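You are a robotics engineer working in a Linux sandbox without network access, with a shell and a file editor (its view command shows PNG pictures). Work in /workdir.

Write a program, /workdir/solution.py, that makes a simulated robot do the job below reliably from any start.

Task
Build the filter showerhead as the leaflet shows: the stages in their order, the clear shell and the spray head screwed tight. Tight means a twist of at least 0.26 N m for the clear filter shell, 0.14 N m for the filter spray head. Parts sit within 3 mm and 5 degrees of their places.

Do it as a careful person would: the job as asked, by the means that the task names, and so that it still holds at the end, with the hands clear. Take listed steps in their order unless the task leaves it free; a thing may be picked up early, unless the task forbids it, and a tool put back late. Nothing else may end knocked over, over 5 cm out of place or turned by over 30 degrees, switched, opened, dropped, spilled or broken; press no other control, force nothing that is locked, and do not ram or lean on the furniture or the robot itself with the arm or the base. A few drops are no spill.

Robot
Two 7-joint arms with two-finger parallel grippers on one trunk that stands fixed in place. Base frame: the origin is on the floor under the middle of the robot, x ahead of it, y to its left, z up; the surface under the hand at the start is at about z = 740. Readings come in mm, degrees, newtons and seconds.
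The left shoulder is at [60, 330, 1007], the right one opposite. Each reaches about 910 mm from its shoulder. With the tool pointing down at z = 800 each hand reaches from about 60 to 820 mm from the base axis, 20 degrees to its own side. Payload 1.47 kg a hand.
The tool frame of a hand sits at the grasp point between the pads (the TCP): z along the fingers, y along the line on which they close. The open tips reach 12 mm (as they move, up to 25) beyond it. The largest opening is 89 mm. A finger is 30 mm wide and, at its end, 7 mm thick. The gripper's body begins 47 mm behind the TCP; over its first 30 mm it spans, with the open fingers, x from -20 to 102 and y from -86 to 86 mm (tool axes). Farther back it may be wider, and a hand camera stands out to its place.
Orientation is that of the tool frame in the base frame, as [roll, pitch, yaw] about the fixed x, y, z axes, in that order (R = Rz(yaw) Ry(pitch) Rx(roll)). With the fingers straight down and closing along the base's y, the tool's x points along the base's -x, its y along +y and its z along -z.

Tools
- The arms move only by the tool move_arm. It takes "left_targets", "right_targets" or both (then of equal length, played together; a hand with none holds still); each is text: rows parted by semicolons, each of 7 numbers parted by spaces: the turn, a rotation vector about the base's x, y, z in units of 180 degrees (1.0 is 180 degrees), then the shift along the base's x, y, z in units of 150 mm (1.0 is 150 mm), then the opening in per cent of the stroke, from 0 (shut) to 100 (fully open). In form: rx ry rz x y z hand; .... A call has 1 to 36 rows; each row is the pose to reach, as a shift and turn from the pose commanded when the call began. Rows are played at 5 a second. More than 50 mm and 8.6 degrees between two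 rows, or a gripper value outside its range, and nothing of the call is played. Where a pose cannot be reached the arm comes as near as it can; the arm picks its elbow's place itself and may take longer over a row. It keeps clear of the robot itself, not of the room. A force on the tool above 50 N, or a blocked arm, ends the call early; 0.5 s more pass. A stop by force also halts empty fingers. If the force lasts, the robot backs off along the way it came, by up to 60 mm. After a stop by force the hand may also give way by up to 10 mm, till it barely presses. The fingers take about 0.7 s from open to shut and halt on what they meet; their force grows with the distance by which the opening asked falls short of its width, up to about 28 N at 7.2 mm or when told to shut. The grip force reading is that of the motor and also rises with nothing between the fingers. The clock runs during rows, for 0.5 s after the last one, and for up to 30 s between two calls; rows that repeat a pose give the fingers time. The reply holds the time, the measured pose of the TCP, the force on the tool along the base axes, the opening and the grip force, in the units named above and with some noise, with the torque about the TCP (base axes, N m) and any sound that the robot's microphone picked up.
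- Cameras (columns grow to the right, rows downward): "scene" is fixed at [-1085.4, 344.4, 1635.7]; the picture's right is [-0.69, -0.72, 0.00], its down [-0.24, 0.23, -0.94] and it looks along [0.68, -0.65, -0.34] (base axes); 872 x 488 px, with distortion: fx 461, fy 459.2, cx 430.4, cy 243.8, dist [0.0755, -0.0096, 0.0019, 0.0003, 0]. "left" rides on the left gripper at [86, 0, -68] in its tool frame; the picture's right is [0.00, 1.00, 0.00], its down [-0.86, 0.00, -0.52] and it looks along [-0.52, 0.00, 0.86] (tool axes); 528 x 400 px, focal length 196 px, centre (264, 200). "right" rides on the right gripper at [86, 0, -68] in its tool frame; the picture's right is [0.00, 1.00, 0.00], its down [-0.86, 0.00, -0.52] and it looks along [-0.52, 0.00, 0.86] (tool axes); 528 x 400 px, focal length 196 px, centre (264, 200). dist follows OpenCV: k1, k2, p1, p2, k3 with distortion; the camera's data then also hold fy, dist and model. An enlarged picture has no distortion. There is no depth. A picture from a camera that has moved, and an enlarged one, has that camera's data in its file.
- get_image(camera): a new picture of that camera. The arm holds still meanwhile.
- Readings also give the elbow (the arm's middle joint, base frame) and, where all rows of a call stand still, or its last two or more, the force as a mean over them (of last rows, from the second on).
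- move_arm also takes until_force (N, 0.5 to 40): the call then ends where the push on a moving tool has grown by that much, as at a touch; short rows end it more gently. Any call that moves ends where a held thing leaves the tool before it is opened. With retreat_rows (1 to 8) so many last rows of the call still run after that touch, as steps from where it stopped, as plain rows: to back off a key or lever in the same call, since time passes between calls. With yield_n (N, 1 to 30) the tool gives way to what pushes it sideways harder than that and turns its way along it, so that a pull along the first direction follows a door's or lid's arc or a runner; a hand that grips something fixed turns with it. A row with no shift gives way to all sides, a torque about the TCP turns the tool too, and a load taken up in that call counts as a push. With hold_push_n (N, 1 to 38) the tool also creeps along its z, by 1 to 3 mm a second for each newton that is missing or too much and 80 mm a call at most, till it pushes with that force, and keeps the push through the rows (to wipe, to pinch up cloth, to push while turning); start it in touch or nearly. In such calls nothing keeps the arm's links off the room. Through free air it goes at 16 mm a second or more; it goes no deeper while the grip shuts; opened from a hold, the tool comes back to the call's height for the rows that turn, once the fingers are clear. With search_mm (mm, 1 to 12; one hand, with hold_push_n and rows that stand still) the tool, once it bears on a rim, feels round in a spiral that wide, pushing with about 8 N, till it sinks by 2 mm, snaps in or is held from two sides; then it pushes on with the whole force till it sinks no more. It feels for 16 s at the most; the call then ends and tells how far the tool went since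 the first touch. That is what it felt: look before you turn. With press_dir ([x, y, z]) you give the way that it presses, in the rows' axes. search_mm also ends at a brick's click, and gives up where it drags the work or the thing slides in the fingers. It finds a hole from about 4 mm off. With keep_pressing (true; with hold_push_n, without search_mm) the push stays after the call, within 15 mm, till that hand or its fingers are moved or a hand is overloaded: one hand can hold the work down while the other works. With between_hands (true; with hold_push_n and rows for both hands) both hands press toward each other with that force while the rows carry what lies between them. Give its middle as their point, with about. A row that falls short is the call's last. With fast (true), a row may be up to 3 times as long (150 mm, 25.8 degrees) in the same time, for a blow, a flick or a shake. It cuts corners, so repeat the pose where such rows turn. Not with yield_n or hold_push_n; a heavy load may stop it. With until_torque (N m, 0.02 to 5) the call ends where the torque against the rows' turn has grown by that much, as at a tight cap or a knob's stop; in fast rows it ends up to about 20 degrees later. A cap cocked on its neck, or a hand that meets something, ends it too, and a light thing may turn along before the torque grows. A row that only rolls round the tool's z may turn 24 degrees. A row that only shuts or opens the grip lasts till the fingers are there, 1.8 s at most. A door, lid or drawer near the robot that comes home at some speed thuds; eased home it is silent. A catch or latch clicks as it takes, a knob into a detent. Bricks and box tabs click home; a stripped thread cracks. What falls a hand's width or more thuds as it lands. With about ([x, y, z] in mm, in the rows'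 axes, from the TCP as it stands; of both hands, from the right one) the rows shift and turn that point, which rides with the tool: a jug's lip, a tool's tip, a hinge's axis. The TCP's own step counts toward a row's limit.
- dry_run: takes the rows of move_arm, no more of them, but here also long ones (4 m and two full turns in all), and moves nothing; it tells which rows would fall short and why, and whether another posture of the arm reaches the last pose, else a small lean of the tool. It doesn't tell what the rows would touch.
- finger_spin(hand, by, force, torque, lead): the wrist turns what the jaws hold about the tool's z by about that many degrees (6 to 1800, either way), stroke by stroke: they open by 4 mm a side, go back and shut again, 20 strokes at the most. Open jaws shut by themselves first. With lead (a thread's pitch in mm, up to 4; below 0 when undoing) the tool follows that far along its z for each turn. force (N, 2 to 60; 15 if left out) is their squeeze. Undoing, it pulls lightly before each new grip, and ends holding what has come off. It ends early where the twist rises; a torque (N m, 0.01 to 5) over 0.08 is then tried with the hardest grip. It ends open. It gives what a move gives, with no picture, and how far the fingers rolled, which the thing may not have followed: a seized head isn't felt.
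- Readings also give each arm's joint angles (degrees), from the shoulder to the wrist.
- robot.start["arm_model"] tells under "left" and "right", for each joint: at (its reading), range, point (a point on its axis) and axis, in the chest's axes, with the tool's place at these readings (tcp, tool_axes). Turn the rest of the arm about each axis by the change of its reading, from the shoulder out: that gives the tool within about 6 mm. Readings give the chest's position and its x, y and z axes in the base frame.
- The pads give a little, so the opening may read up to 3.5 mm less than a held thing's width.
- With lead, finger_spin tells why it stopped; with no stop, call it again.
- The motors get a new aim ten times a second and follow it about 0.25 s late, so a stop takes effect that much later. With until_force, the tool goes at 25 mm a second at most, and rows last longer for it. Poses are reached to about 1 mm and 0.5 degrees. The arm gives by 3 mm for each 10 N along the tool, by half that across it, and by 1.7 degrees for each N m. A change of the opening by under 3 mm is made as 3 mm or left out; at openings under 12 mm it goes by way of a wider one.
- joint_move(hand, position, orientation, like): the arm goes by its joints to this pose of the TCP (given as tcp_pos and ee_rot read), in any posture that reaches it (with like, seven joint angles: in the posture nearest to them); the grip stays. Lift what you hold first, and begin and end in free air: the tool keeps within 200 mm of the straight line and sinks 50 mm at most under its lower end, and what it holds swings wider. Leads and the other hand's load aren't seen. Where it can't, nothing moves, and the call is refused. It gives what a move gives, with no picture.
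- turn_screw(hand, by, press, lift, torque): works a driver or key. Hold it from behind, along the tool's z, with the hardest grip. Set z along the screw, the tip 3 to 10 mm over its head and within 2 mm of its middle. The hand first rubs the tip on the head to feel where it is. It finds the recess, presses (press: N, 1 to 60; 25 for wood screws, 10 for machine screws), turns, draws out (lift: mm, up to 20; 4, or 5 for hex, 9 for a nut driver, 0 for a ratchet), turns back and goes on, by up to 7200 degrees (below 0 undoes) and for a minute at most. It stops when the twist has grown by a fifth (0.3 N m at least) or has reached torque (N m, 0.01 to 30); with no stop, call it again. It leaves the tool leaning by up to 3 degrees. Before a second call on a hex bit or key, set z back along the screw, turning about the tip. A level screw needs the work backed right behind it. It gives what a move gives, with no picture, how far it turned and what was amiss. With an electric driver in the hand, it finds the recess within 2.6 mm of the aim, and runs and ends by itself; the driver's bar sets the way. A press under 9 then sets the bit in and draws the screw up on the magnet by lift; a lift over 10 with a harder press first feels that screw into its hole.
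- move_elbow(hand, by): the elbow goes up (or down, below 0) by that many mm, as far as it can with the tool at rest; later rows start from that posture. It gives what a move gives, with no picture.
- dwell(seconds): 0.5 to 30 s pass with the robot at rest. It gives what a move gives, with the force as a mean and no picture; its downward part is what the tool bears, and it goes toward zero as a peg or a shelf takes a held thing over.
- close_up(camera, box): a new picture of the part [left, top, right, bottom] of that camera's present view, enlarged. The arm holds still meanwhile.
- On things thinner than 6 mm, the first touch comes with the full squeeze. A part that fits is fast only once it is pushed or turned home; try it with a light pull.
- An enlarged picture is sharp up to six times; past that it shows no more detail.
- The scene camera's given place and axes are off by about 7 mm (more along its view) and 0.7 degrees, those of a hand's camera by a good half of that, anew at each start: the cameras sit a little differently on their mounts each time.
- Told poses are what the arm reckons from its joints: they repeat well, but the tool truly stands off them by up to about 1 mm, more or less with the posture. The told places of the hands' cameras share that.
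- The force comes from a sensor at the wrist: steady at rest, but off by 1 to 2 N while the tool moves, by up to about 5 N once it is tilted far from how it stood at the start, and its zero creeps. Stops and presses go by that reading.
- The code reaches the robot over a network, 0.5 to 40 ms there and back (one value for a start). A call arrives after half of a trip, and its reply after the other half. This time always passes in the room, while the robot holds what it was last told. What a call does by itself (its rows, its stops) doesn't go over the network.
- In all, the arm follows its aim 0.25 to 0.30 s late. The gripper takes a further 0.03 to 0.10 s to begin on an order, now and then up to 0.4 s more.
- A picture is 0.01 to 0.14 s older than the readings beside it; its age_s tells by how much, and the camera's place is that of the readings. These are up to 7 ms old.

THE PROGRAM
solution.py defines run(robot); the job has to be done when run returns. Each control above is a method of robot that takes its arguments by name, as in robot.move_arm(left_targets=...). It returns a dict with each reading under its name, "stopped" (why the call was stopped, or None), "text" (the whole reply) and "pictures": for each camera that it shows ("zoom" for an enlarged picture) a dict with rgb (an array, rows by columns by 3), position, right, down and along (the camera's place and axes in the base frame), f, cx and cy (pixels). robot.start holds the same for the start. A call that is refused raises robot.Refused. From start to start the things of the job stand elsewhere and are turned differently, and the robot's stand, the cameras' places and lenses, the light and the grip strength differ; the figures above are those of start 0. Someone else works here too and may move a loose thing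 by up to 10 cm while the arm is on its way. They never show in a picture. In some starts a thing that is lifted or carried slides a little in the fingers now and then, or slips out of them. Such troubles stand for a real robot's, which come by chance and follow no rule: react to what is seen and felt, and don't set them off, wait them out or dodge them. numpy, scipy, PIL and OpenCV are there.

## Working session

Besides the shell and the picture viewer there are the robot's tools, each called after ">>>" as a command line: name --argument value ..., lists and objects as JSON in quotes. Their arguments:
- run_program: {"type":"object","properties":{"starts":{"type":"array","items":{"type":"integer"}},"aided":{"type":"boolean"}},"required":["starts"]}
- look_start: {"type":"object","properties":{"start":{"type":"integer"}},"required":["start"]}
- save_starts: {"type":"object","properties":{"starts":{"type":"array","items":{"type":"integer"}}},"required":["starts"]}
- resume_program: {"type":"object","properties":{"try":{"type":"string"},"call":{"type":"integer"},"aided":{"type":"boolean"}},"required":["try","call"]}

Start 0 reads:
time_s: 0.0
left_tcp_pos: [361.7, 150.6, 1112.6]
left_ee_rot: [-180.0, 0.0, -179.9]
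left_wrist_force: [0.0, 0.0, 0.0]
left_wrist_torque: [0.0, 0.0, 0.0]
left_opening: 88.8
left_gripper_force: 0.1
left_joint angles: [60.8, -26.3, -22.4, 116.0, -9.7, 88.7, -139.1]
left_elbow: [35.0, 415.1, 1290.9]
right_tcp_pos: [359.0, -156.2, 1106.5]
right_ee_rot: [180.0, 0.1, 180.0]
right_wrist_force: [0.0, 0.0, 0.0]
right_wrist_torque: [0.0, 0.0, 0.0]
right_opening: 88.8
right_gripper_force: 0.1
right_joint angles: [57.4, -27.2, -20.1, 118.0, -9.1, 87.7, -140.3]
right_elbow: [26.9, -414.9, 1290.1]
chest position: [0.2, 0.1, 1007.1]
chest axes: [[1.0, 0.0, 0.0], [0.0, 1.0, 0.0], [0.0, 0.0, 1.0]]
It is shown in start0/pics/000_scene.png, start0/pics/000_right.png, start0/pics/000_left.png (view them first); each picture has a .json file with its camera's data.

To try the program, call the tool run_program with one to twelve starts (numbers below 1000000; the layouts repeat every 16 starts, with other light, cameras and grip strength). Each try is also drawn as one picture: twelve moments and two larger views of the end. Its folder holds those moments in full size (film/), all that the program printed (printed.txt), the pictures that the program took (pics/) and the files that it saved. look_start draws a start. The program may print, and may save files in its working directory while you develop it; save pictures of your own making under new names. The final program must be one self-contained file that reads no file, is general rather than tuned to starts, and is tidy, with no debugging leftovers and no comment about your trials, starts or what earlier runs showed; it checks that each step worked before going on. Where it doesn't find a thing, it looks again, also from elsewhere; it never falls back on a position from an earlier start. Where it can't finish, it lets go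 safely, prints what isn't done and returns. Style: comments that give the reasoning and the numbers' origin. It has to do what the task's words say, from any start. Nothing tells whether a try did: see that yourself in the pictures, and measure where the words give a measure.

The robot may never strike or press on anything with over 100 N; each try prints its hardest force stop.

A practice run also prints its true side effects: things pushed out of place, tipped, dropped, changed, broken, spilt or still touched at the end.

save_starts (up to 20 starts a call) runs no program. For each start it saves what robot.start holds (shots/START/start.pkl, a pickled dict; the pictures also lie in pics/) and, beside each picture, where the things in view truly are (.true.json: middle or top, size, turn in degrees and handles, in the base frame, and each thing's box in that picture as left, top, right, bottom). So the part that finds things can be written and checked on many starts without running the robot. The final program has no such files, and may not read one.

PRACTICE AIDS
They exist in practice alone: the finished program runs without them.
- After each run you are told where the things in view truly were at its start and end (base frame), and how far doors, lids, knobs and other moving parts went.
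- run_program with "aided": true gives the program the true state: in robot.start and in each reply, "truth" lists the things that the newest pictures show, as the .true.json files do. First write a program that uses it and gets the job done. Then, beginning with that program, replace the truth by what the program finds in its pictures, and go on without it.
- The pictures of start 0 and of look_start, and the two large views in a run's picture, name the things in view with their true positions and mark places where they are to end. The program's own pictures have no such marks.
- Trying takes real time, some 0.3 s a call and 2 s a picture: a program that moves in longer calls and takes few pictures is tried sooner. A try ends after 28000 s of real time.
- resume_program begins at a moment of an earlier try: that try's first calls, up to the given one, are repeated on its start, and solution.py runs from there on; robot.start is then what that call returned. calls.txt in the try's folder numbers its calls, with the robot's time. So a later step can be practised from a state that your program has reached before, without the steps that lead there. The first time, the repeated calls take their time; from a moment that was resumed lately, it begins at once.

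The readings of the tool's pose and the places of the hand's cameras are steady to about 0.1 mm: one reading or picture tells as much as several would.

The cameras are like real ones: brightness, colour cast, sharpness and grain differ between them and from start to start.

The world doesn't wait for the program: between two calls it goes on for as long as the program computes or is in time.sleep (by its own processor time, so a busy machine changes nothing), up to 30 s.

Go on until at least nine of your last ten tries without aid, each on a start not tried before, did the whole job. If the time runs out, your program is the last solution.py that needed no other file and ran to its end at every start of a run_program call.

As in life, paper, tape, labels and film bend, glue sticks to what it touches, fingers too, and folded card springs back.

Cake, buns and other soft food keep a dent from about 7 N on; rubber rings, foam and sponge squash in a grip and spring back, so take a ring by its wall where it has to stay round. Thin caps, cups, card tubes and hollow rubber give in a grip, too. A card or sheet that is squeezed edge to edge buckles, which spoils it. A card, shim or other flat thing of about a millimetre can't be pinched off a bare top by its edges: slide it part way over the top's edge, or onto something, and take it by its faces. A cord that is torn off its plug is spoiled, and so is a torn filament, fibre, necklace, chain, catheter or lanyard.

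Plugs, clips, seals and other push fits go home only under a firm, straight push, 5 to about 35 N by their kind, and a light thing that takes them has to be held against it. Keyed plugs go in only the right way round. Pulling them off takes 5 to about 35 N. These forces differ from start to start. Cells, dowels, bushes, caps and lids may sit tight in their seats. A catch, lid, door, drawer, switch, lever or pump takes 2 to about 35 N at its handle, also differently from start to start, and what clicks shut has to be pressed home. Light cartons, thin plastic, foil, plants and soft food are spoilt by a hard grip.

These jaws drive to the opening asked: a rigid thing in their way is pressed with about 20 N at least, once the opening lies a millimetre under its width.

```bash
cd /workdir; ls -laR . | head -50; cat start0/pics/*.json; nproc; free -g; python3 -c "import cv2, scipy, numpy; print(cv2.__version__, scipy.__version__, numpy.__version__)"; pip list 2>/dev/null | head -80
```

```text
.:
total 16
drwxr-xr-x  4 agent agent 4096 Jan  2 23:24 .
drwxr-xr-x 22 root  root  4096 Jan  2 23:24 ..
drwxr-xr-x  2 agent agent 4096 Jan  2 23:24 pics
drwxr-xr-x  3 agent agent 4096 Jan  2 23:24 start0

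./pics:
total 8
drwxr-xr-x 2 agent agent 4096 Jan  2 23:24 .
drwxr-xr-x 4 agent agent 4096 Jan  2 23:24 ..

./start0:
total 12
drwxr-xr-x 3 agent agent 4096 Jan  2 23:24 .
drwxr-xr-x 4 agent agent 4096 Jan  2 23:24 ..
drwxr-xr-x 2 agent agent 4096 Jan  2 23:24 pics

./start0/pics:
total 1248
drwxr-xr-x 2 agent agent   4096 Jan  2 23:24 .
drwxr-xr-x 3 agent agent   4096 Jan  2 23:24 ..
-rw-r--r-- 1 agent agent    193 Jan  1  1970 000_left.json
-rw-r--r-- 1 agent agent 334033 Jan  1  1970 000_left.png
-rw-r--r-- 1 agent agent    196 Jan  1  1970 000_right.json
-rw-r--r-- 1 agent agent 347721 Jan  1  1970 000_right.png
-rw-r--r-- 1 agent agent    277 Jan  1  1970 000_scene.json
-rw-r--r-- 1 agent agent 572682 Jan  1  1970 000_scene.png
{"position": [275.2, 150.7, 1179.5], "right": [0.0002, 1.0, 0.0003], "down": [0.8565, -0.0002, 0.5162], "along": [0.5162, 0.0001, -0.8565], "f": 196.3, "cx": 264.0, "cy": 200.0, "age_s": 0.028}{"position": [272.6, -155.1, 1173.6], "right": [0.0015, 1.0, -0.0009], "down": [0.8553, -0.0009, 0.5182], "along": [0.5182, -0.0015, -0.8553], "f": 196.3, "cx": 264.0, "cy": 200.0, "age_s": 0.041}{"position": [-1085.4, 344.4, 1635.7], "right": [-0.6915, -0.7224, 0.0], "down": [-0.2433, 0.2329, -0.9416], "along": [0.6802, -0.6511, -0.3368], "f": 461.0, "cx": 430.4, "cy": 243.8, "fy": 459.2, "dist": [0.0755, -0.0096, 0.0019, 0.0003, 0], "model": "radial", "age_s": 0.025}2
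               total        used        free      shared  buff/cache   available
Mem:               3           0           3           0           0           3
Swap:              0           0           0
4.12.0 1.16.1 2.3.5
```

View /workdir/start0/pics/000_scene.png

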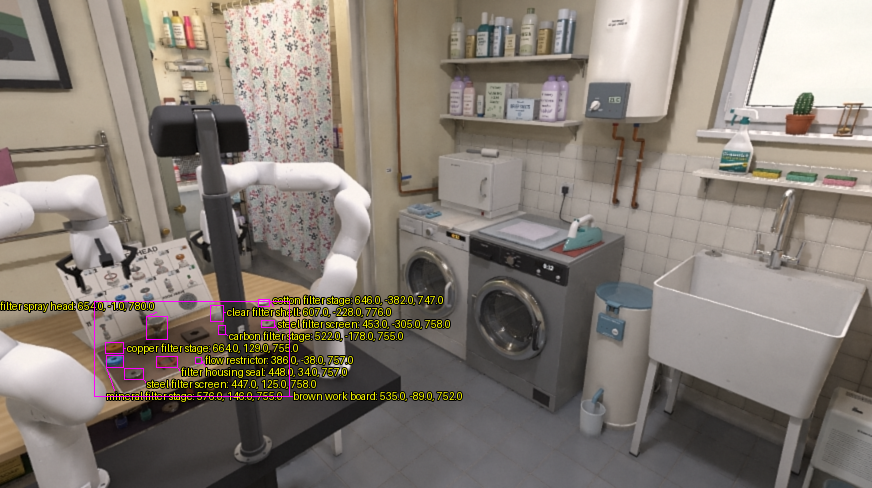

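View /workdir/start0/pics/000_right.png

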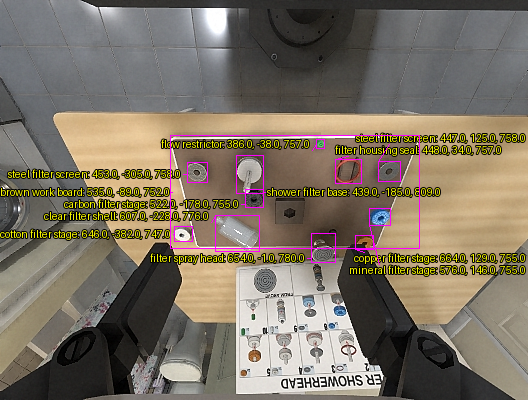

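View /workdir/start0/pics/000_left.png

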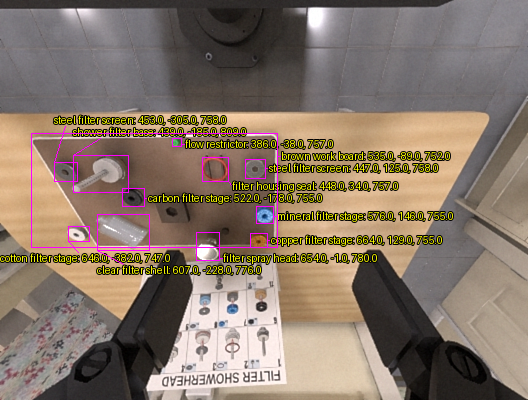

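>>> save_starts --starts '[0,1,2,3,4,5,6,7,8,9,10,11,12,13,14,15]'

```text
shots/0: start.pkl, pics/000_scene.true.json, pics/000_right.true.json, pics/000_left.true.json
shots/1: start.pkl, pics/000_scene.true.json, pics/000_right.true.json, pics/000_left.true.json
shots/2: start.pkl, pics/000_scene.true.json, pics/000_right.true.json, pics/000_left.true.json
shots/3: start.pkl, pics/000_scene.true.json, pics/000_right.true.json, pics/000_left.true.json
shots/4: start.pkl, pics/000_scene.true.json, pics/000_right.true.json, pics/000_left.true.json
shots/5: start.pkl, pics/000_scene.true.json, pics/000_right.true.json, pics/000_left.true.json
shots/6: start.pkl, pics/000_scene.true.json, pics/000_right.true.json, pics/000_left.true.json
shots/7: start.pkl, pics/000_scene.true.json, pics/000_right.true.json, pics/000_left.true.json
shots/8: start.pkl, pics/000_scene.true.json, pics/000_right.true.json, pics/000_left.true.json
shots/9: start.pkl, pics/000_scene.true.json, pics/000_right.true.json, pics/000_left.true.json
shots/10: start.pkl, pics/000_scene.true.json, pics/000_right.true.json, pics/000_left.true.json
shots/11: start.pkl, pics/000_scene.true.json, pics/000_right.true.json, pics/000_left.true.json
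shots/12: start.pkl, pics/000_scene.true.json, pics/000_right.true.json, pics/000_left.true.json
shots/13: start.pkl, pics/000_scene.true.json, pics/000_right.true.json, pics/000_left.true.json
shots/14: start.pkl, pics/000_scene.true.json, pics/000_right.true.json, pics/000_left.true.json
shots/15: start.pkl, pics/000_scene.true.json, pics/000_right.true.json, pics/000_left.true.json
```

>>> look_start --start 1

```text
time_s: 0.0
left_tcp_pos: [433.4, 373.5, 1088.3]
left_ee_rot: [180.0, -0.1, 179.9]
left_wrist_force: [0.0, 0.0, 0.0]
left_wrist_torque: [0.0, 0.0, 0.0]
left_opening: 88.7
left_gripper_force: 0.0
left_joint angles: [-73.0, -34.6, 48.0, 115.4, 24.9, 89.6, 149.1]
left_elbow: [57.0, 186.9, 1267.9]
right_tcp_pos: [378.7, -100.1, 1071.5]
right_ee_rot: [-180.0, -0.1, -180.0]
right_wrist_force: [0.0, 0.0, 0.0]
right_wrist_torque: [0.0, 0.0, 0.0]
right_opening: 88.7
right_gripper_force: 0.0
right_joint angles: [53.5, -17.3, -15.0, 116.7, -4.5, 80.1, -140.0]
right_elbow: [48.0, -369.0, 1302.0]
chest position: [-0.1, -0.1, 1006.8]
chest axes: [[1.0, -0.0004, 0.0], [0.0004, 1.0, 0.0], [0.0, 0.0, 1.0]]
head pan, tilt: [-1.1, 58.3]
pictures: runs/002_start1/pics/000_scene.png, runs/002_start1/pics/000_right.png, runs/002_start1/pics/000_left.png
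```

```bash
cd /workdir; cat shots/0/pics/000_right.true.json; echo; python3 -c "
import pickle
s=pickle.load(open('shots/0/start.pkl','rb'))
for k,v in s.items():
    if k=='pictures':
        for c,p in v.items(): print(c,{a:(b if a!='rgb' else b.shape) for a,b in p.items()})
    else: print(k,repr(v))
"
```

```text
{"time_s": 0.0, "things": [{"name": "shower filter base", "centre": [439.0, -185.0, 809.0], "size": [58.0, 58.0, 122.0], "yaw": -15.0, "tilt": 0, "foot_top_z": [748.0, 870.0], "box": [236, 155, 263, 193]}, {"name": "filter housing seal", "centre": [448.0, 34.0, 757.0], "size": [58.0, 58.0, 4.0], "yaw": -89.0, "tilt": 0, "foot_top_z": [755.0, 759.0], "box": [335, 159, 361, 183]}, {"name": "steel filter screen", "centre": [447.0, 125.0, 758.0], "size": [45.0, 45.0, 4.0], "yaw": -89.0, "tilt": 0, "foot_top_z": [756.0, 760.0], "box": [378, 161, 400, 181]}, {"name": "cotton filter stage", "centre": [646.0, -382.0, 747.0], "size": [45.0, 45.0, 14.0], "yaw": 108.0, "tilt": 0, "foot_top_z": [740.0, 754.0], "box": [174, 226, 192, 241]}, {"name": "copper filter stage", "centre": [664.0, 129.0, 755.0], "size": [45.0, 45.0, 14.0], "yaw": 54.0, "tilt": 0, "foot_top_z": [748.0, 762.0], "box": [355, 235, 373, 249]}, {"name": "carbon filter stage", "centre": [522.0, -178.0, 755.0], "size": [45.0, 45.0, 14.0], "yaw": -167.0, "tilt": 0, "foot_top_z": [748.0, 762.0], "box": [245, 189, 263, 207]}, {"name": "mineral filter stage", "centre": [576.0, 146.0, 755.0], "size": [45.0, 45.0, 14.0], "yaw": -135.0, "tilt": 0, "foot_top_z": [748.0, 762.0], "box": [369, 208, 390, 225]}, {"name": "steel filter screen", "centre": [453.0, -305.0, 758.0], "size": [45.0, 45.0, 4.0], "yaw": -89.0, "tilt": 0, "foot_top_z": [756.0, 760.0], "box": [187, 162, 207, 182]}, {"name": "flow restrictor",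 "centre": [386.0, -38.0, 757.0], "size": [14.0, 14.0, 18.0], "yaw": -21.0, "tilt": 0, "foot_top_z": [748.0, 766.0], "box": [316, 139, 324, 148]}, {"name": "clear filter shell", "centre": [607.0, -228.0, 776.0], "size": [59.0, 59.0, 111.0], "yaw": -129.0, "tilt": 92, "foot_top_z": [745.0, 807.0], "box": [215, 215, 259, 251]}, {"name": "filter spray head", "centre": [654.0, -1.0, 780.0], "size": [58.0, 58.0, 65.0], "yaw": -99.0, "tilt": 0, "foot_top_z": [748.0, 813.0], "box": [311, 233, 335, 262]}, {"name": "brown work board", "centre": [535.0, -89.0, 752.0], "size": [530.0, 320.0, 24.0], "yaw": -89.0, "tilt": 0, "foot_top_z": [740.0, 764.0], "box": [170, 135, 419, 248]}]}
stopped None
text 'time_s: 0.0\nleft_tcp_pos: [361.7, 150.6, 1112.6]\nleft_ee_rot: [-180.0, 0.0, -179.9]\nleft_wrist_force: [0.0, 0.0, 0.0]\nleft_wrist_torque: [0.0, 0.0, 0.0]\nleft_opening: 88.8\nleft_gripper_force: 0.1\nleft_joint angles: [60.8, -26.3, -22.4, 116.0, -9.7, 88.7, -139.1]\nleft_elbow: [35.0, 415.1, 1290.9]\nright_tcp_pos: [359.0, -156.2, 1106.5]\nright_ee_rot: [180.0, 0.1, 180.0]\nright_wrist_force: [0.0, 0.0, 0.0]\nright_wrist_torque: [0.0, 0.0, 0.0]\nright_opening: 88.8\nright_gripper_force: 0.1\nright_joint angles: [57.4, -27.2, -20.1, 118.0, -9.1, 87.7, -140.3]\nright_elbow: [26.9, -414.9, 1290.1]\nchest position: [0.2, 0.1, 1007.1]\nchest axes: [[1.0, 0.0, 0.0], [0.0, 1.0, 0.0], [0.0, 0.0, 1.0]]'
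time_s 0.0
left_tcp_pos [361.7, 150.6, 1112.6]
left_ee_rot [-180.0, 0.0, -179.9]
left_wrist_force [0.0, 0.0, 0.0]
left_wrist_torque [0.0, 0.0, 0.0]
left_opening 88.8
left_gripper_force 0.1
left_joint angles [60.8, -26.3, -22.4, 116.0, -9.7, 88.7, -139.1]
left_elbow [35.0, 415.1, 1290.9]
right_tcp_pos [359.0, -156.2, 1106.5]
right_ee_rot [180.0, 0.1, 180.0]
right_wrist_force [0.0, 0.0, 0.0]
right_wrist_torque [0.0, 0.0, 0.0]
right_opening 88.8
right_gripper_force 0.1
right_joint angles [57.4, -27.2, -20.1, 118.0, -9.1, 87.7, -140.3]
right_elbow [26.9, -414.9, 1290.1]
chest position [0.2, 0.1, 1007.1]
chest axes [[1.0, 0.0, 0.0], [0.0, 1.0, 0.0], [0.0, 0.0, 1.0]]
scene {'position': array([-1085.4,   344.4,  1635.7]), 'right': array([-0.6915, -0.7224,  0.    ]), 'down': array([-0.2433,  0.2329, -0.9416]), 'along': array([ 0.6802, -0.6511, -0.3368]), 'f': 461.0, 'cx': 430.4, 'cy': 243.8, 'fy': 459.2, 'dist': array([ 0.0755, -0.0096,  0.0019,  0.0003,  0.    ]), 'model': 'radial', 'age_s': 0.025, 'rgb': (488, 872, 3)}
right {'position': array([ 272.6, -155.1, 1173.6]), 'right': array([ 1.5e-03,  1.0e+00, -9.0e-04]), 'down': array([ 0.8553, -0.0009,  0.5182]), 'along': array([ 0.5182, -0.0015, -0.8553]), 'f': 196.3, 'cx': 264.0, 'cy': 200.0, 'age_s': 0.041, 'rgb': (400, 528, 3)}
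left {'position': array([ 275.2,  150.7, 1179.5]), 'right': array([2.e-04, 1.e+00, 3.e-04]), 'down': array([ 8.565e-01, -2.000e-04,  5.162e-01]), 'along': array([ 5.162e-01,  1.000e-04, -8.565e-01]), 'f': 196.3, 'cx': 264.0, 'cy': 200.0, 'age_s': 0.028, 'rgb': (400, 528, 3)}
arm_model {'left': {'at': [60.82, -26.34, -22.35, 115.95, -9.72, 88.72, -139.12], 'range': [[-175.0, 175.0], [-116.0, 118.0], [-175.0, 175.0], [-3.0, 181.0], [-175.0, 175.0], [-95.0, 178.0], [-175.0, 175.0]], 'point': [[60.0, 330.0, 0.0], [60.0, 330.0, 0.0], [-3.4, 443.5, 262.6], [35.3, 415.2, 284.1], [304.3, 200.2, 352.5], [304.3, 200.2, 352.5], [361.8, 150.6, 255.4]], 'axis': [[0.0, 0.0, -1.0], [0.8731, 0.4876, 0.0], [0.2163, -0.3873, -0.8962], [0.6412, 0.7486, -0.1687], [-0.7567, 0.6534, 0.0233], [0.6536, 0.7569, 0.0], [0.0007, -0.0006, 1.0]], 'slides': [False, False, False, False, False, False, False], 'tcp': [361.7, 150.6, 105.6], 'tool_axes': [[-1.0, -0.0011, 0.0007], [-0.0011, 1.0, 0.0006], [-0.0007, 0.0006, -1.0]]}, 'right': {'at': [57.36, -27.16, -20.14, 118.02, -9.09, 87.66, -140.32], 'range': [[-175.0, 175.0], [-116.0, 118.0], [-175.0, 175.0], [-3.0, 181.0], [-175.0, 175.0], [-95.0, 178.0], [-175.0, 175.0]], 'point': [[60.0, -330.0, 0.0], [60.0, -330.0, 0.0], [-12.1, -442.6, 260.7], [26.7, -415.4, 283.2], [300.4, -204.5, 346.1], [300.4, -204.5, 346.1], [359.0, -156.0, 249.2]], 'axis': [[0.0, 0.0, 1.0], [-0.842, 0.5394, 0.0], [-0.2462, -0.3844, 0.8897], [-0.6253, 0.7644, 0.1572], [0.7694, 0.6376, -0.0397], [-0.6381, 0.77, -0.0007], [0.0013, 0.0001, -1.0]], 'slides': [False, False, False, False, False, False, False], 'tcp': [359.2, -156.0, 99.4], 'tool_axes': [[-1.0, 0.0005, -0.0013], [0.0005, 1.0, 0.0001], [0.0013, 0.0001, -1.0]]}}
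```

View /workdir/runs/002_start1/pics/000_right.png

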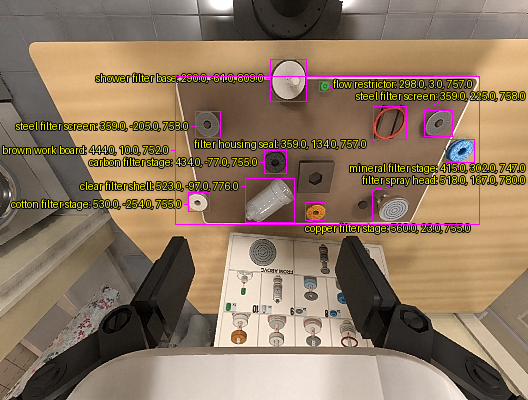

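View /workdir/runs/002_start1/pics/000_scene.png

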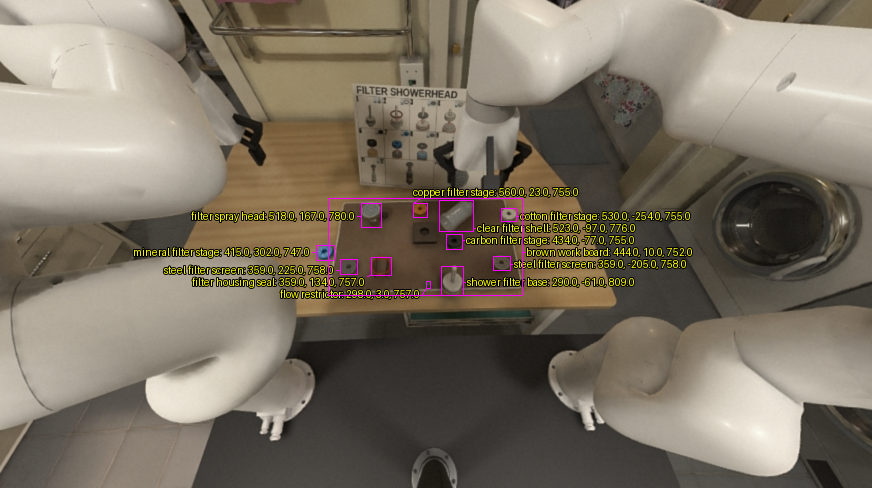

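```bash
cd /workdir; mkdir -p dev; cat > dev/mont.py <<'E'
import pickle,cv2,numpy as np,json
for cam,sc in (('right',0.95),('left',.95),('scene',0.57)):
    ims=[]
    for i in range(16):
        s=pickle.load(open(f'shots/{i}/start.pkl','rb'))
        im=s['pictures'][cam]['rgb'][:,:,::-1].copy()
        im=cv2.resize(im,(500,380) if cam!='scene' else (500,280),interpolation=cv2.INTER_AREA)
        cv2.putText(im,str(i),(5,25),0,0.9,(0,255,0),2)
        ims.append(im)
    cv2.imwrite(f'dev/m_{cam}.png',np.vstack([np.hstack(ims[r*4:r*4+4]) for r in range(4)]))
for i in range(16):
    s=pickle.load(open(f'shots/{i}/start.pkl','rb'))
    print('==',i,s['left_tcp_pos'],s['right_tcp_pos'],s['left_joint angles'],s['right_joint angles'],s['chest position'],s['pictures']['scene']['position'],s['pictures']['right']['f'],s['pictures']['left']['f'],s['pictures']['right']['rgb'].shape, 'dist' in s['pictures']['right'])
    T={}
    for cam in ('right','left','scene'):
        for t in json.load(open(f'shots/{i}/pics/000_{cam}.true.json'))['things']:
            T[(t['name'],tuple(t['centre']))]=t
    print('; '.join(f"{k[0].replace('filter ','')[:9]} {[int(v) for v in t['centre']]} y{t['yaw']:.0f}"+(f" t{t['tilt']}" if t['tilt'] else '') for k,t in sorted(T.items())))
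E
python3 dev/mont.py
```

```text
== 0 [361.7, 150.6, 1112.6] [359.0, -156.2, 1106.5] [60.8, -26.3, -22.4, 116.0, -9.7, 88.7, -139.1] [57.4, -27.2, -20.1, 118.0, -9.1, 87.7, -140.3] [0.2, 0.1, 1007.1] [-1085.4   344.4  1635.7] 196.3 196.3 (400, 528, 3) False
brown wor [535, -89, 752] y-89; carbon st [522, -178, 755] y-167; clear she [607, -228, 776] y-129 t92; copper st [664, 129, 755] y54; cotton st [646, -382, 747] y108; housing s [448, 34, 757] y-89; spray hea [654, -1, 780] y-99; flow rest [386, -38, 757] y-21; mineral s [576, 146, 755] y-135; shower ba [439, -185, 809] y-15; steel scr [447, 125, 758] y-89; steel scr [453, -305, 758] y-89
== 1 [433.4, 373.5, 1088.3] [378.7, -100.1, 1071.5] [-73.0, -34.6, 48.0, 115.4, 24.9, 89.6, 149.1] [53.5, -17.3, -15.0, 116.7, -4.5, 80.1, -140.0] [-0.1, -0.1, 1006.8] [-2.9200e+01 -1.4000e+00  1.4847e+03] 196.3 196.3 (400, 528, 3) False
brown wor [444, 10, 752] y-90; carbon st [434, -77, 755] y95; clear she [523, -97, 776] y-48 t92; copper st [560, 23, 755] y51; cotton st [530, -254, 755] y-17; housing s [359, 134, 757] y-90; spray hea [518, 167, 780] y16; flow rest [298, 3, 757] y-118; mineral s [415, 302, 747] y-29; shower ba [290, -61, 809] y-109; steel scr [359, -205, 758] y-90; steel scr [359, 225, 758] y-90
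== 2 [380.6, 91.3, 1068.2] [378.2, -266.5, 1061.6] [38.3, -15.5, -1.4, 116.3, -0.4, 79.2, -143.1] [72.1, -45.3, -41.1, 127.6, -27.9, 89.8, -139.2] [-0.1, -0.0, 1007.3] [  83.1 1440.7 2090.1] 196.3 196.3 (400, 528, 3) False
brown wor [525, -145, 752] y-92; carbon st [538, -240, 755] y88; clear she [648, -291, 775] y177 t90; copper st [605, 23, 755] y-136; cotton st [674, -412, 754] y-47 t19; housing s [443, -18, 757] y-92; spray hea [639, -203, 780] y4; flow rest [476, -214, 757] y-156; mineral s [514, 152, 747] y65; shower ba [480, -146, 809] y-80; steel scr [434, -357, 758] y-92; steel scr [446, 73, 758] y-92
== 3 [388.5, 251.8, 1064.2] [372.0, -122.9, 1080.1] [81.5, -47.0, -45.2, 124.9, -31.5, 91.7, -134.1] [57.9, -21.6, -19.6, 118.4, -7.2, 82.2, -139.4] [-0.0, 0.1, 1006.9] [-137.5  670.8 2192.8] 196.3 196.3 (400, 528, 3) False
brown wor [489, 14, 752] y-90; carbon st [491, -67, 755] y36; clear she [624, -130, 776] y90 t92; copper st [633, -40, 755] y92; cotton st [623, -264, 752] y-20 t15; housing s [405, 139, 757] y-91; spray hea [656, 296, 772] y175; flow rest [337, 39, 757] y-106; mineral s [516, 103, 755] y-43; shower ba [364, -72, 809] y13; steel scr [402, -200, 758] y-90; steel scr [406, 230, 758] y-90
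== 4 [436.5, 154.1, 1039.0] [349.8, -176.2, 1098.1] [40.0, -12.7, -13.5, 118.1, -3.1, 74.3, -152.3] [62.6, -32.6, -24.6, 121.9, -13.0, 88.3, -138.0] [0.2, 0.0, 1007.0] [-166.7 1109.3 1712.3] 196.3 196.3 (400, 528, 3) False
brown wor [585, -64, 752] y-89; carbon st [528, -51, 755] y-95; clear she [654, -200, 776] y-179 t92; copper st [728, -4, 755] y-76; cotton st [695, -384, 747] y97; housing s [498, 59, 757] y-89; spray hea [672, -84, 780] y10; flow rest [431, -201, 757] y-105; mineral s [571, 68, 755] y-169; shower ba [446, -39, 809] y58; steel scr [496, 150, 758] y-89; steel scr [504, -280, 758] y-89
== 5 [357.0, 160.8, 1088.9] [441.5, -138.1, 1038.1] [62.6, -29.7, -24.4, 121.7, -11.8, 85.8, -138.1] [84.0, -16.8, -50.5, 115.7, -13.3, 75.6, -142.0] [0.0, -0.0, 1007.0] [-970.1  187.9 2231.4] 196.3 196.3 (400, 528, 3) False
brown wor [444, -90, 752] y-90; carbon st [426, -170, 755] y9; clear she [554, -167, 776] y110 t92; copper st [529, 199, 747] y80; cotton st [438, -396, 747] y-150; housing s [359, 34, 757] y-90; spray hea [529, 108, 780] y-128; flow rest [377, -28, 757] y-120; mineral s [430, 155, 755] y25; shower ba [323, -137, 809] y119; shower le [732, -96, 873] y-92; steel scr [359, -305, 758] y-90; steel scr [359, 125, 758] y-90
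== 6 [372.7, 274.7, 1074.6] [384.2, -73.3, 1063.4] [79.8, -51.9, -42.8, 125.5, -32.6, 96.5, -134.0] [40.8, -12.8, -2.2, 114.6, -0.6, 78.2, -141.2] [0.1, 0.0, 1007.0] [-766.6  546.4 2042.9] 196.3 196.3 (400, 528, 3) False
brown wor [444, -40, 752] y-90; carbon st [386, -134, 755] y153; clear she [566, -114, 776] y-123 t92; copper st [507, 267, 747] y11; cotton st [578, -199, 755] y-50; housing s [359, 84, 757] y-90; spray hea [586, 222, 780] y-98; flow rest [438, -137, 757] y-26; mineral s [477, 158, 755] y78; shower ba [340, 6, 809] y-81; shower le [749, -10, 873] y-93; steel scr [359, -255, 758] y-90; steel scr [359, 175, 758] y-90
== 7 [401.0, 231.3, 1032.4] [448.5, -113.3, 1028.8] [81.3, -41.8, -48.3, 127.8, -30.1, 83.9, -135.0] [35.9, -6.5, -6.4, 113.9, -0.7, 72.6, -150.2] [-0.1, -0.2, 1007.2] [-764.7  275.8 2326. ] 196.3 196.3 (400, 528, 3) False
brown wor [544, -40, 752] y-90; carbon st [376, -21, 753] y-38 t16; clear she [667, -61, 776] y-7 t92; copper st [644, 143, 755] y143; cotton st [584, -214, 755] y146; housing s [459, 84, 757] y-90; spray hea [602, 286, 772] y7; flow rest [376, -269, 749] y75; mineral s [565, 113, 755] y-95; shower ba [410, -99, 809] y176; steel scr [459, -255, 758] y-90; steel scr [459, 175, 758] y-90
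== 8 [365.1, 284.0, 1097.3] [389.7, -37.0, 1090.4] [48.1, -37.9, -26.5, 124.4, -15.9, 90.5, -153.5] [37.0, -7.1, 4.3, 104.4, 0.5, 82.8, -138.7] [0.1, 0.1, 1006.9] [-688.4  459.3 2283.3] 196.3 196.3 (400, 528, 3) False
brown wor [394, -40, 752] y-90; carbon st [390, -198, 755] y32; clear she [505, -50, 776] y-70 t92; copper st [536, 290, 747] y-147; cotton st [309, -337, 747] y-146; housing s [309, 84, 757] y-90; spray hea [486, 56, 780] y-35; flow rest [364, -36, 757] y120; mineral s [412, 252, 747] y-63; shower ba [419, -40, 809] y-90; shower le [719, -95, 873] y-98; steel scr [309, -255, 758] y-90; steel scr [309, 175, 758] y-90
== 9 [378.5, 266.9, 1061.7] [461.0, -38.3, 1111.7] [39.3, -33.0, -21.0, 129.1, -11.4, 82.1, -157.0] [24.8, 4.5, 11.9, 88.0, -0.9, 87.7, -143.3] [-0.2, 0.0, 1006.9] [ 169.9 1276.1 1878.5] 196.3 196.3 (400, 528, 3) False
brown wor [526, 53, 752] y-88; carbon st [479, -19, 755] y-76; clear she [646, 4, 776] y120 t92; copper st [704, 344, 747] y119; cotton st [533, -188, 755] y-29; housing s [436, 175, 757] y-88; spray hea [654, 175, 780] y-21; flow rest [481, -68, 757] y71; mineral s [554, 353, 747] y-99; shower ba [392, 34, 809] y56; steel scr [433, 266, 758] y-88; steel scr [448, -164, 758] y-88
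== 10 [502.7, 376.2, 1023.1] [389.9, -37.5, 1047.0] [-88.8, -26.0, 70.3, 113.5, 25.1, 77.1, 153.5] [37.8, -7.5, 3.5, 111.9, 0.5, 75.5, -138.8] [-0.1, -0.1, 1007.1] [-472.9  897.5 1755.2] 196.3 196.3 (400, 528, 3) False
brown wor [494, 60, 752] y-90; carbon st [373, -79, 755] y-25; clear she [627, 44, 776] y65 t92; copper st [624, 266, 755] y-17; cotton st [485, -213, 753] y39 t16; housing s [409, 184, 757] y-90; spray hea [642, 362, 772] y-166; flow rest [396, -23, 757] y153; mineral s [499, 334, 753] y104 t16; shower ba [505, -43, 809] y-83; steel scr [409, -155, 758] y-90; steel scr [409, 275, 758] y-90
== 11 [403.7, 226.5, 1076.6] [369.3, -131.8, 1121.2] [36.4, -24.3, -15.6, 121.6, -6.4, 82.0, -156.9] [59.6, -22.1, -20.8, 111.8, -7.7, 89.2, -139.5] [0.0, 0.0, 1007.1] [-860.3  462.9 2117.1] 196.3 196.3 (400, 528, 3) False
brown wor [444, -40, 752] y-90; carbon st [287, 75, 755] y104; clear she [546, -24, 776] y90 t92; copper st [502, 284, 747] y-125; cotton st [512, -214, 755] y38; housing s [359, 85, 757] y-90; spray hea [573, 65, 780] y-178; flow rest [325, -24, 757] y-178; mineral s [475, 104, 755] y76; shower ba [294, -84, 809] y-26; steel scr [359, -255, 758] y-90; steel scr [359, 175, 758] y-90
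== 12 [358.1, 159.4, 1102.3] [420.9, -192.4, 1018.4] [61.3, -28.8, -23.3, 119.2, -10.8, 87.4, -138.9] [80.8, -29.6, -49.4, 125.4, -22.8, 76.0, -138.8] [-0.1, -0.1, 1007.1] [  46.4 1178.7 1447.2] 196.3 196.3 (400, 528, 3) False
brown wor [585, -68, 752] y-90; carbon st [436, -229, 755] y-109; clear she [666, -115, 776] y41 t92; copper st [678, 118, 755] y-147; cotton st [647, -387, 747] y178; housing s [499, 56, 757] y-90; spray hea [705, -14, 780] y127; flow rest [582, -162, 757] y-112; mineral s [580, 47, 755] y83; shower ba [491, -80, 809] y139; steel scr [498, 146, 758] y-90; steel scr [502, -284, 758] y-90
== 13 [429.1, 475.5, 1062.9] [528.5, -18.9, 1037.4] [-59.6, -19.3, 32.1, 117.4, 10.2, 79.5, 149.0] [11.4, 18.6, 27.4, 83.7, -8.6, 79.7, -140.9] [-0.0, 0.3, 1007.0] [-264.2 1363.1 1861.1] 196.3 196.3 (400, 528, 3) False
brown wor [394, 60, 752] y-90; clear she [448, -43, 776] y165 t92; copper st [526, 310, 755] y-126; cotton st [508, -177, 755] y-176; housing s [309, 184, 757] y-90; spray hea [465, 153, 780] y-178; mineral s [389, 290, 755] y119; shower ba [305, 77, 809] y-93; shower le [682, -2, 873] y-92; steel scr [309, 275, 758] y-90
== 14 [349.4, 176.5, 1103.9] [382.8, -82.5, 1109.7] [62.5, -32.4, -24.3, 120.8, -12.7, 89.3, -138.2] [45.0, -13.4, -6.4, 107.5, -1.5, 85.8, -141.0] [0.0, 0.1, 1007.1] [-922.4  408.7 2008.9] 196.3 196.3 (400, 528, 3) False
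brown wor [491, -41, 752] y-89; carbon st [341, -234, 755] y35; clear she [613, -147, 776] y121 t92; copper st [586, 233, 753] y-115 t18; cotton st [489, -276, 755] y-3; housing s [403, 82, 757] y-89; spray hea [615, 13, 780] y-152; flow rest [375, -48, 757] y-89; mineral s [493, 94, 755] y-89; shower ba [456, -64, 809] y-76; steel scr [401, 172, 758] y-89; steel scr [410, -258, 758] y-89
== 15 [496.2, 376.3, 1026.4] [463.2, -5.3, 1117.4] [-87.4, -27.5, 68.0, 114.3, 26.1, 78.1, 152.4] [26.9, 9.5, 13.7, 80.9, -2.2, 89.8, -139.5] [0.1, -0.1, 1007.0] [-1226.7  1366.2  1999.7] 196.3 196.3 (400, 528, 3) False
brown wor [394, 10, 752] y-90; carbon st [433, -125, 755] y142; clear she [496, 42, 776] y146 t92; copper st [485, 307, 747] y-75; cotton st [339, -287, 747] y-55; housing s [309, 135, 757] y-90; spray hea [482, 191, 780] y-114; flow rest [256, -254, 757] y142; mineral s [392, 303, 747] y-31; shower ba [312, 15, 809] y27; shower le [695, 13, 873] y-84; steel scr [309, -205, 758] y-90; steel scr [309, 225, 758] y-90
```

View /workdir/dev/m_right.png

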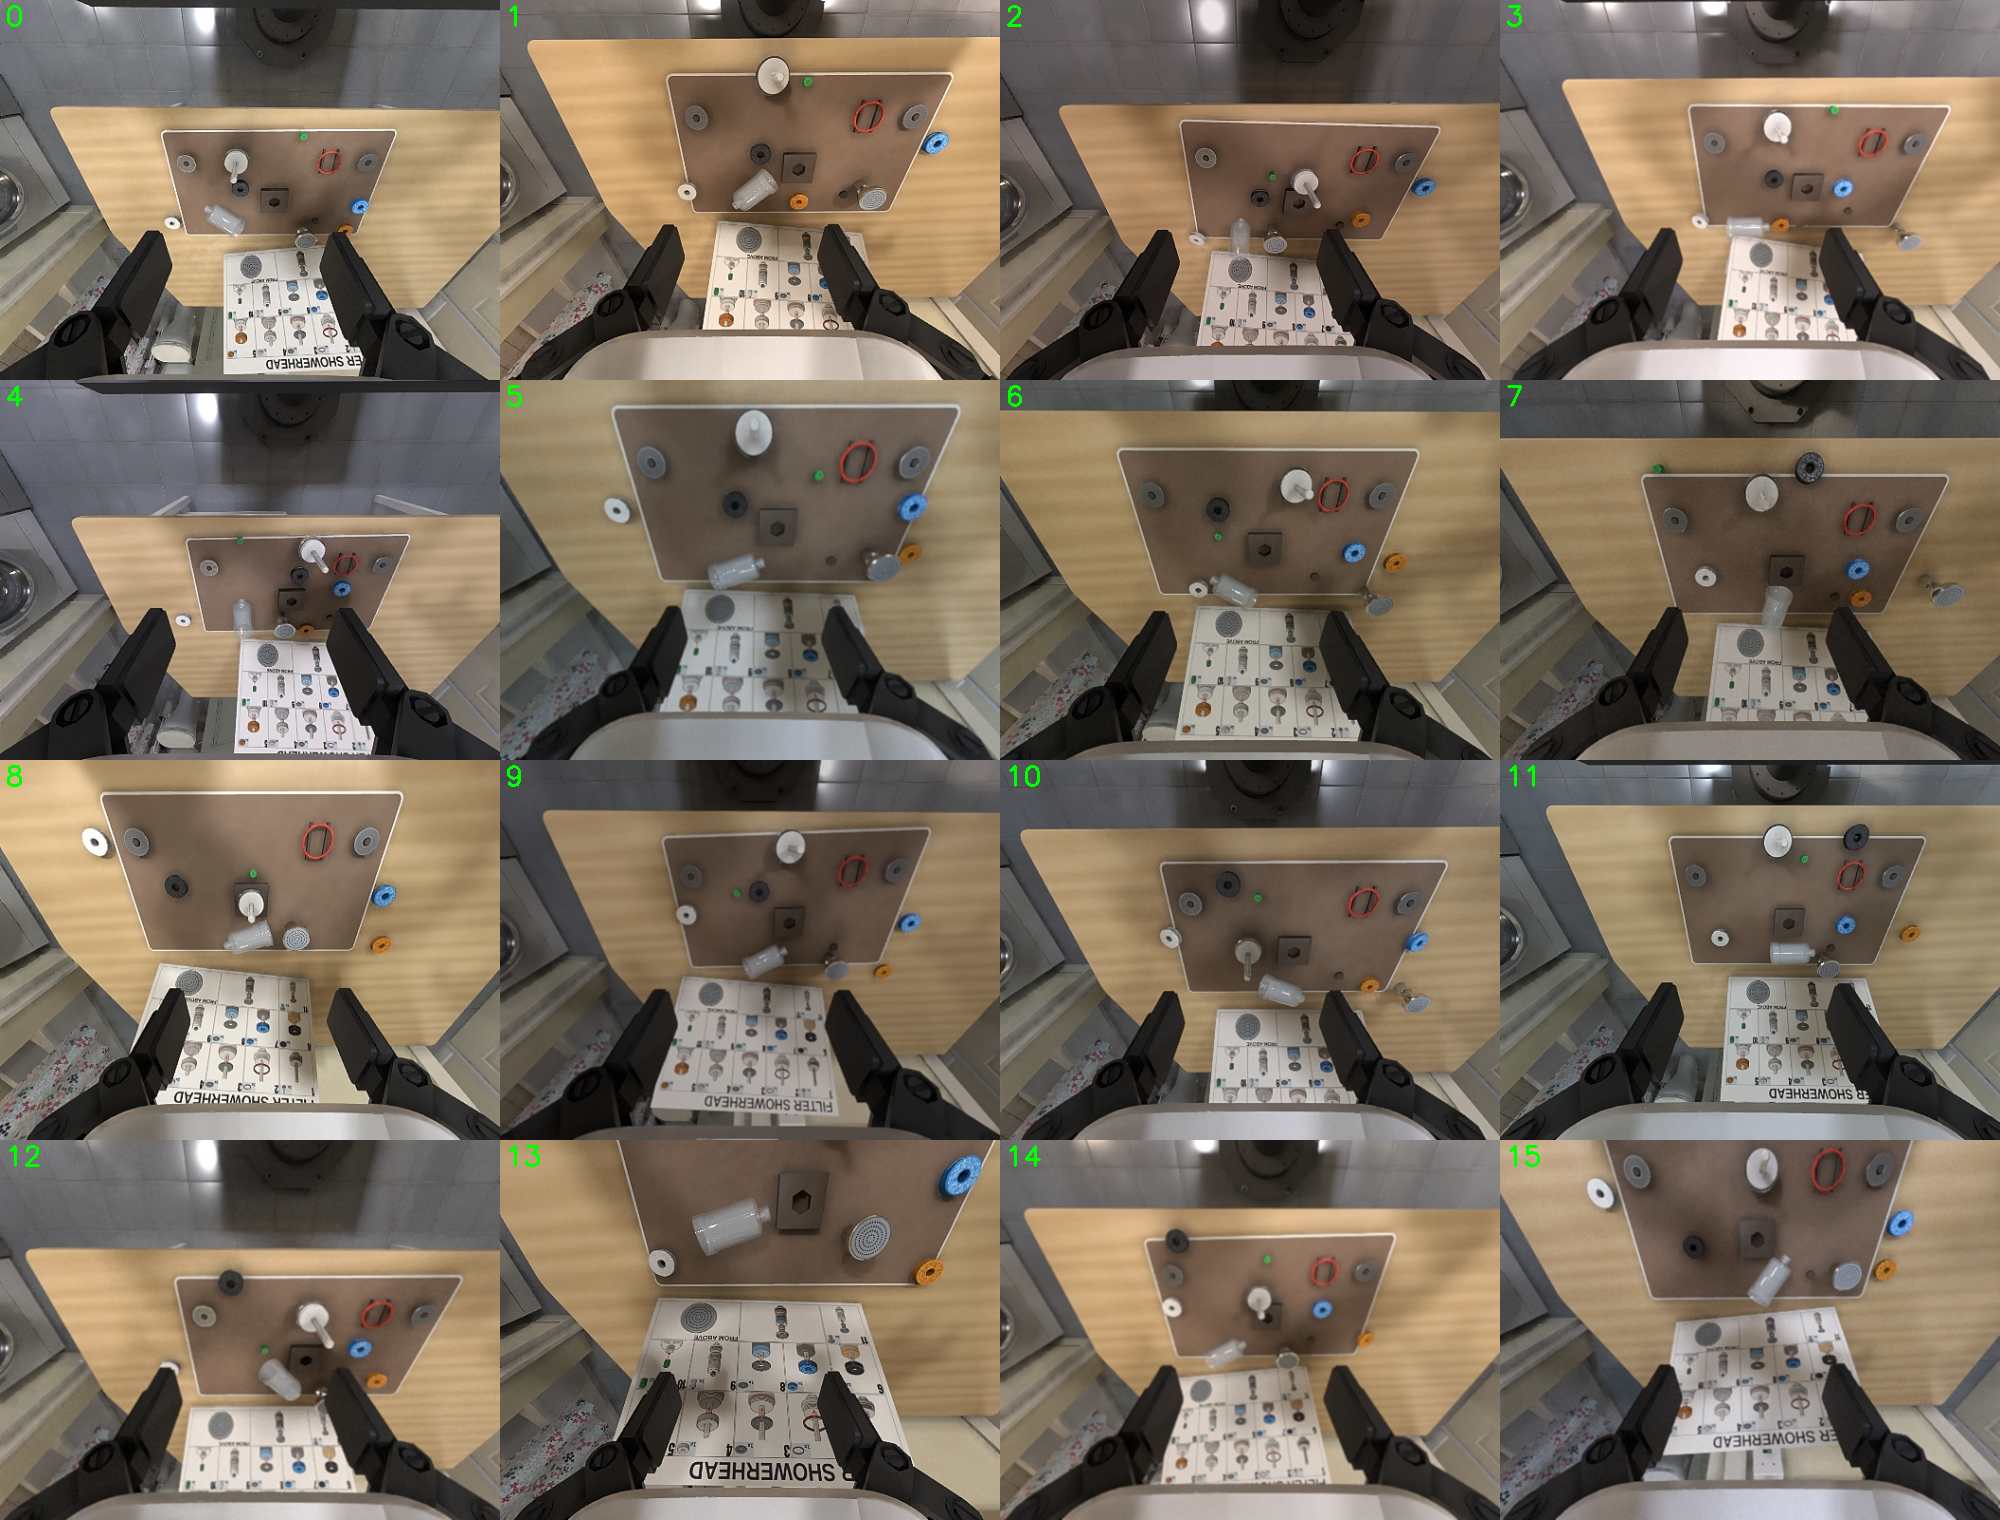

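```bash
cd /workdir; cat > solution.py <<'E'
import numpy as np, pickle
def run(robot):
    r=robot.move_arm(right_targets="; ".join(f"0 0 0 {0.25*k} {-0.1*k} {0.15*k} 100" for k in range(1,4)))
    print(r['text']); print(r.keys(), r['pictures'].keys())
    r=robot.move_arm(right_targets="; ".join(f"0 0 0 {0.1*k} {0.3*k} {0} 100" for k in range(1,4)))
    print(r['text'])
    r=robot.get_image(camera='right'); print(r['text']); print(r.keys())
    r=robot.close_up(camera='scene',box=[340,75,500,195]); print(r['text'])
    print({k:(v if k!='rgb' else v.shape) for k,v in r['pictures']['zoom'].items()})
    r=robot.close_up(camera='right',box=[180,150,360,320]); print(r['text'])
    print({k:(v if k!='rgb' else v.shape) for k,v in r['pictures']['zoom'].items()})
E
```

```text
(no output)
```

>>> run_program --starts '[1]' --aided true

```text
start 1: the program ran to its end; ended at 2 s after 5 calls; force stops 0; side effects: none; picture: runs/003_start1/film.png
truly, at the start (base frame, mm): shower filter base middle [290.0, -61.0, 809.0], turned -109.0 degrees; filter housing seal middle [359.0, 134.0, 757.0], turned -90.0 degrees; steel filter screen middle [359.0, 225.0, 758.0], turned -90.0 degrees; cotton filter stage middle [530.0, -254.0, 755.0], turned -17.0 degrees; copper filter stage middle [560.0, 23.0, 755.0], turned 51.0 degrees; carbon filter stage middle [434.0, -77.0, 755.0], turned 95.0 degrees; mineral filter stage middle [415.0, 302.0, 747.0], turned -29.0 degrees; steel filter screen middle [359.0, -205.0, 758.0], turned -90.0 degrees; flow restrictor middle [298.0, 3.0, 757.0], turned -118.0 degrees; clear filter shell middle [523.0, -97.0, 776.0], turned -48.0 degrees; filter spray head middle [518.0, 167.0, 780.0], turned 16.0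 degrees; brown work board middle [444.0, 10.0, 752.0], turned -90.0 degrees
truly, at the end (base frame, mm): shower filter base middle [290.0, -61.0, 809.0], turned -109.0 degrees; filter housing seal middle [359.0, 134.0, 757.0], turned -90.0 degrees; steel filter screen middle [359.0, 225.0, 758.0], turned -90.0 degrees; cotton filter stage middle [530.0, -254.0, 755.0], turned -17.0 degrees; copper filter stage middle [560.0, 23.0, 755.0], turned 51.0 degrees; carbon filter stage middle [434.0, -77.0, 755.0], turned 95.0 degrees; mineral filter stage middle [415.0, 302.0, 747.0], turned -29.0 degrees; steel filter screen middle [359.0, -205.0, 758.0], turned -90.0 degrees; flow restrictor middle [298.0, 3.0, 757.0], turned -118.0 degrees; clear filter shell middle [523.0, -97.0, 776.0], turned -48.0 degrees; filter spray head middle [518.0, 167.0, 780.0], turned 16.0 degrees; shower filter leaflet middle [754.0, 7.0, 873.0], turned -97.0 degrees; brown work board middle [444.0, 10.0, 752.0], turned -90.0 degrees
115.4, 25.0, 89.5, 149.1]
left_elbow: [57.0, 186.9, 1267.9]
right_tcp_pos: [491.4, -145.0, 1139.2]
right_ee_rot: [-180.0, -0.1, -180.0]
right_wrist_force: [-0.3, 0.2, 0.2]
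right_wrist_torque: [-0.04, -0.05, 0.0]
right_opening: 88.7
right_gripper_force: 0.0
right_joint angles: [47.5, 0.2, -24.4, 88.3, 0.2, 91.6, -156.9]
right_elbow: [109.2, -309.0, 1300.0]
right joints allow a turn about the tool's z of: [330.0, -10.0]
chest position: [-0.1, -0.1, 1006.8]
chest axes: [[1.0, 0.0, 0.0], [0.0, 1.0, 0.0], [0.0, 0.0, 1.0]]
head pan, tilt: [-1.1, 58.3]
dict_keys(['stopped', 'text', 'time_s', 'left_tcp_pos', 'left_ee_rot', 'left_wrist_force', 'left_wrist_torque', 'left_opening', 'left_gripper_force', 'left_joint angles', 'left_elbow', 'right_tcp_pos', 'right_ee_rot', 'right_wrist_force', 'right_wrist_torque', 'right_opening', 'right_gripper_force', 'right_joint angles', 'right_elbow', "right joints allow a turn about the tool's z of", 'chest position', 'chest axes', 'head pan, tilt', 'truth', 'pictures']) dict_keys([])
time_s: 2.4
left_tcp_pos: [433.5, 373.7, 1088.4]
left_ee_rot: [180.0, 0.0, 179.9]
left_wrist_force: [-0.2, -0.1, 0.5]
left_wrist_torque: [0.02, -0.03, 0.0]
left_opening: 88.7
left_gripper_force: 0.0
left_joint angles: [-73.0, -34.6, 48.0, 115.4, 24.9, 89.5, 149.1]
left_elbow: [57.0, 186.9, 1267.9]
right_tcp_pos: [536.3, -9.9, 1139.2]
right_ee_rot: [-179.8, 0.0, 179.9]
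right_wrist_force: [0.0, -0.3, 0.4]
right_wrist_torque: [0.06, 0.0, 0.0]
right_opening: 88.7
right_gripper_force: 0.0
right_joint angles: [45.5, 27.0, -19.6, 53.2, 8.8, 101.1, -150.3]
right_elbow: [197.1, -216.1, 1246.1]
right joints allow a turn about the tool's z of: [340.0, -30.0]
chest position: [-0.1, -0.1, 1006.8]
chest axes: [[1.0, 0.0, 0.0], [0.0, 1.0, 0.0], [0.0, 0.0, 1.0]]
head pan, tilt: [-1.1, 58.3]
taken
dict_keys(['stopped', 'text', 'taken', 'truth', 'pictures'])
4.15 times; it has an f, cx and cy of its own
{'position': array([-2.9200e+01, -1.3000e+00,  1.4847e+03]), 'right': array([-0.0184, -0.9998,  0.    ]), 'down': array([-0.8504,  0.0157, -0.5259]), 'along': array([ 0.5258, -0.0097, -0.8506]), 'f': 1227.9, 'cx': 478.4, 'cy': 689.2, 'age_s': 0.093, 'rgb': (487, 872, 3)}
2.35 times; it has an f, cx and cy of its own
{'position': array([ 449.8,   -8.7, 1206. ]), 'right': array([ 9.0e-04,  1.0e+00, -4.2e-03]), 'down': array([0.8565, 0.0014, 0.5162]), 'along': array([ 0.5162, -0.0041, -0.8564]), 'f': 461.9, 'cx': 249.9, 'cy': 117.6, 'age_s': 0.068, 'rgb': (400, 528, 3)}
```

```bash
cd /workdir; ls -R runs/003_start1; cat runs/003_start1/calls.txt
```

```text
runs/003_start1:
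calls.txt
film
film.png
pics
printed.txt
solution.py

runs/003_start1/film:
00_0s.png
01_0s.png
02_0s.png
03_0s.png
04_0s.png
05_0s.png
06_2s.png
07_2s.png
08_2s.png
09_2s.png
10_2s.png
11_2s.png

runs/003_start1/pics:
000_left.json
000_left.png
000_right.json
000_right.png
000_scene.json
000_scene.png
003_right.json
003_right.png
004_zoom.json
004_zoom.png
005_zoom.json
005_zoom.png
1 1.2 s move_arm
2 2.4 s move_arm
3 2.4 s get_image
4 2.4 s close_up
5 2.4 s close_up
```

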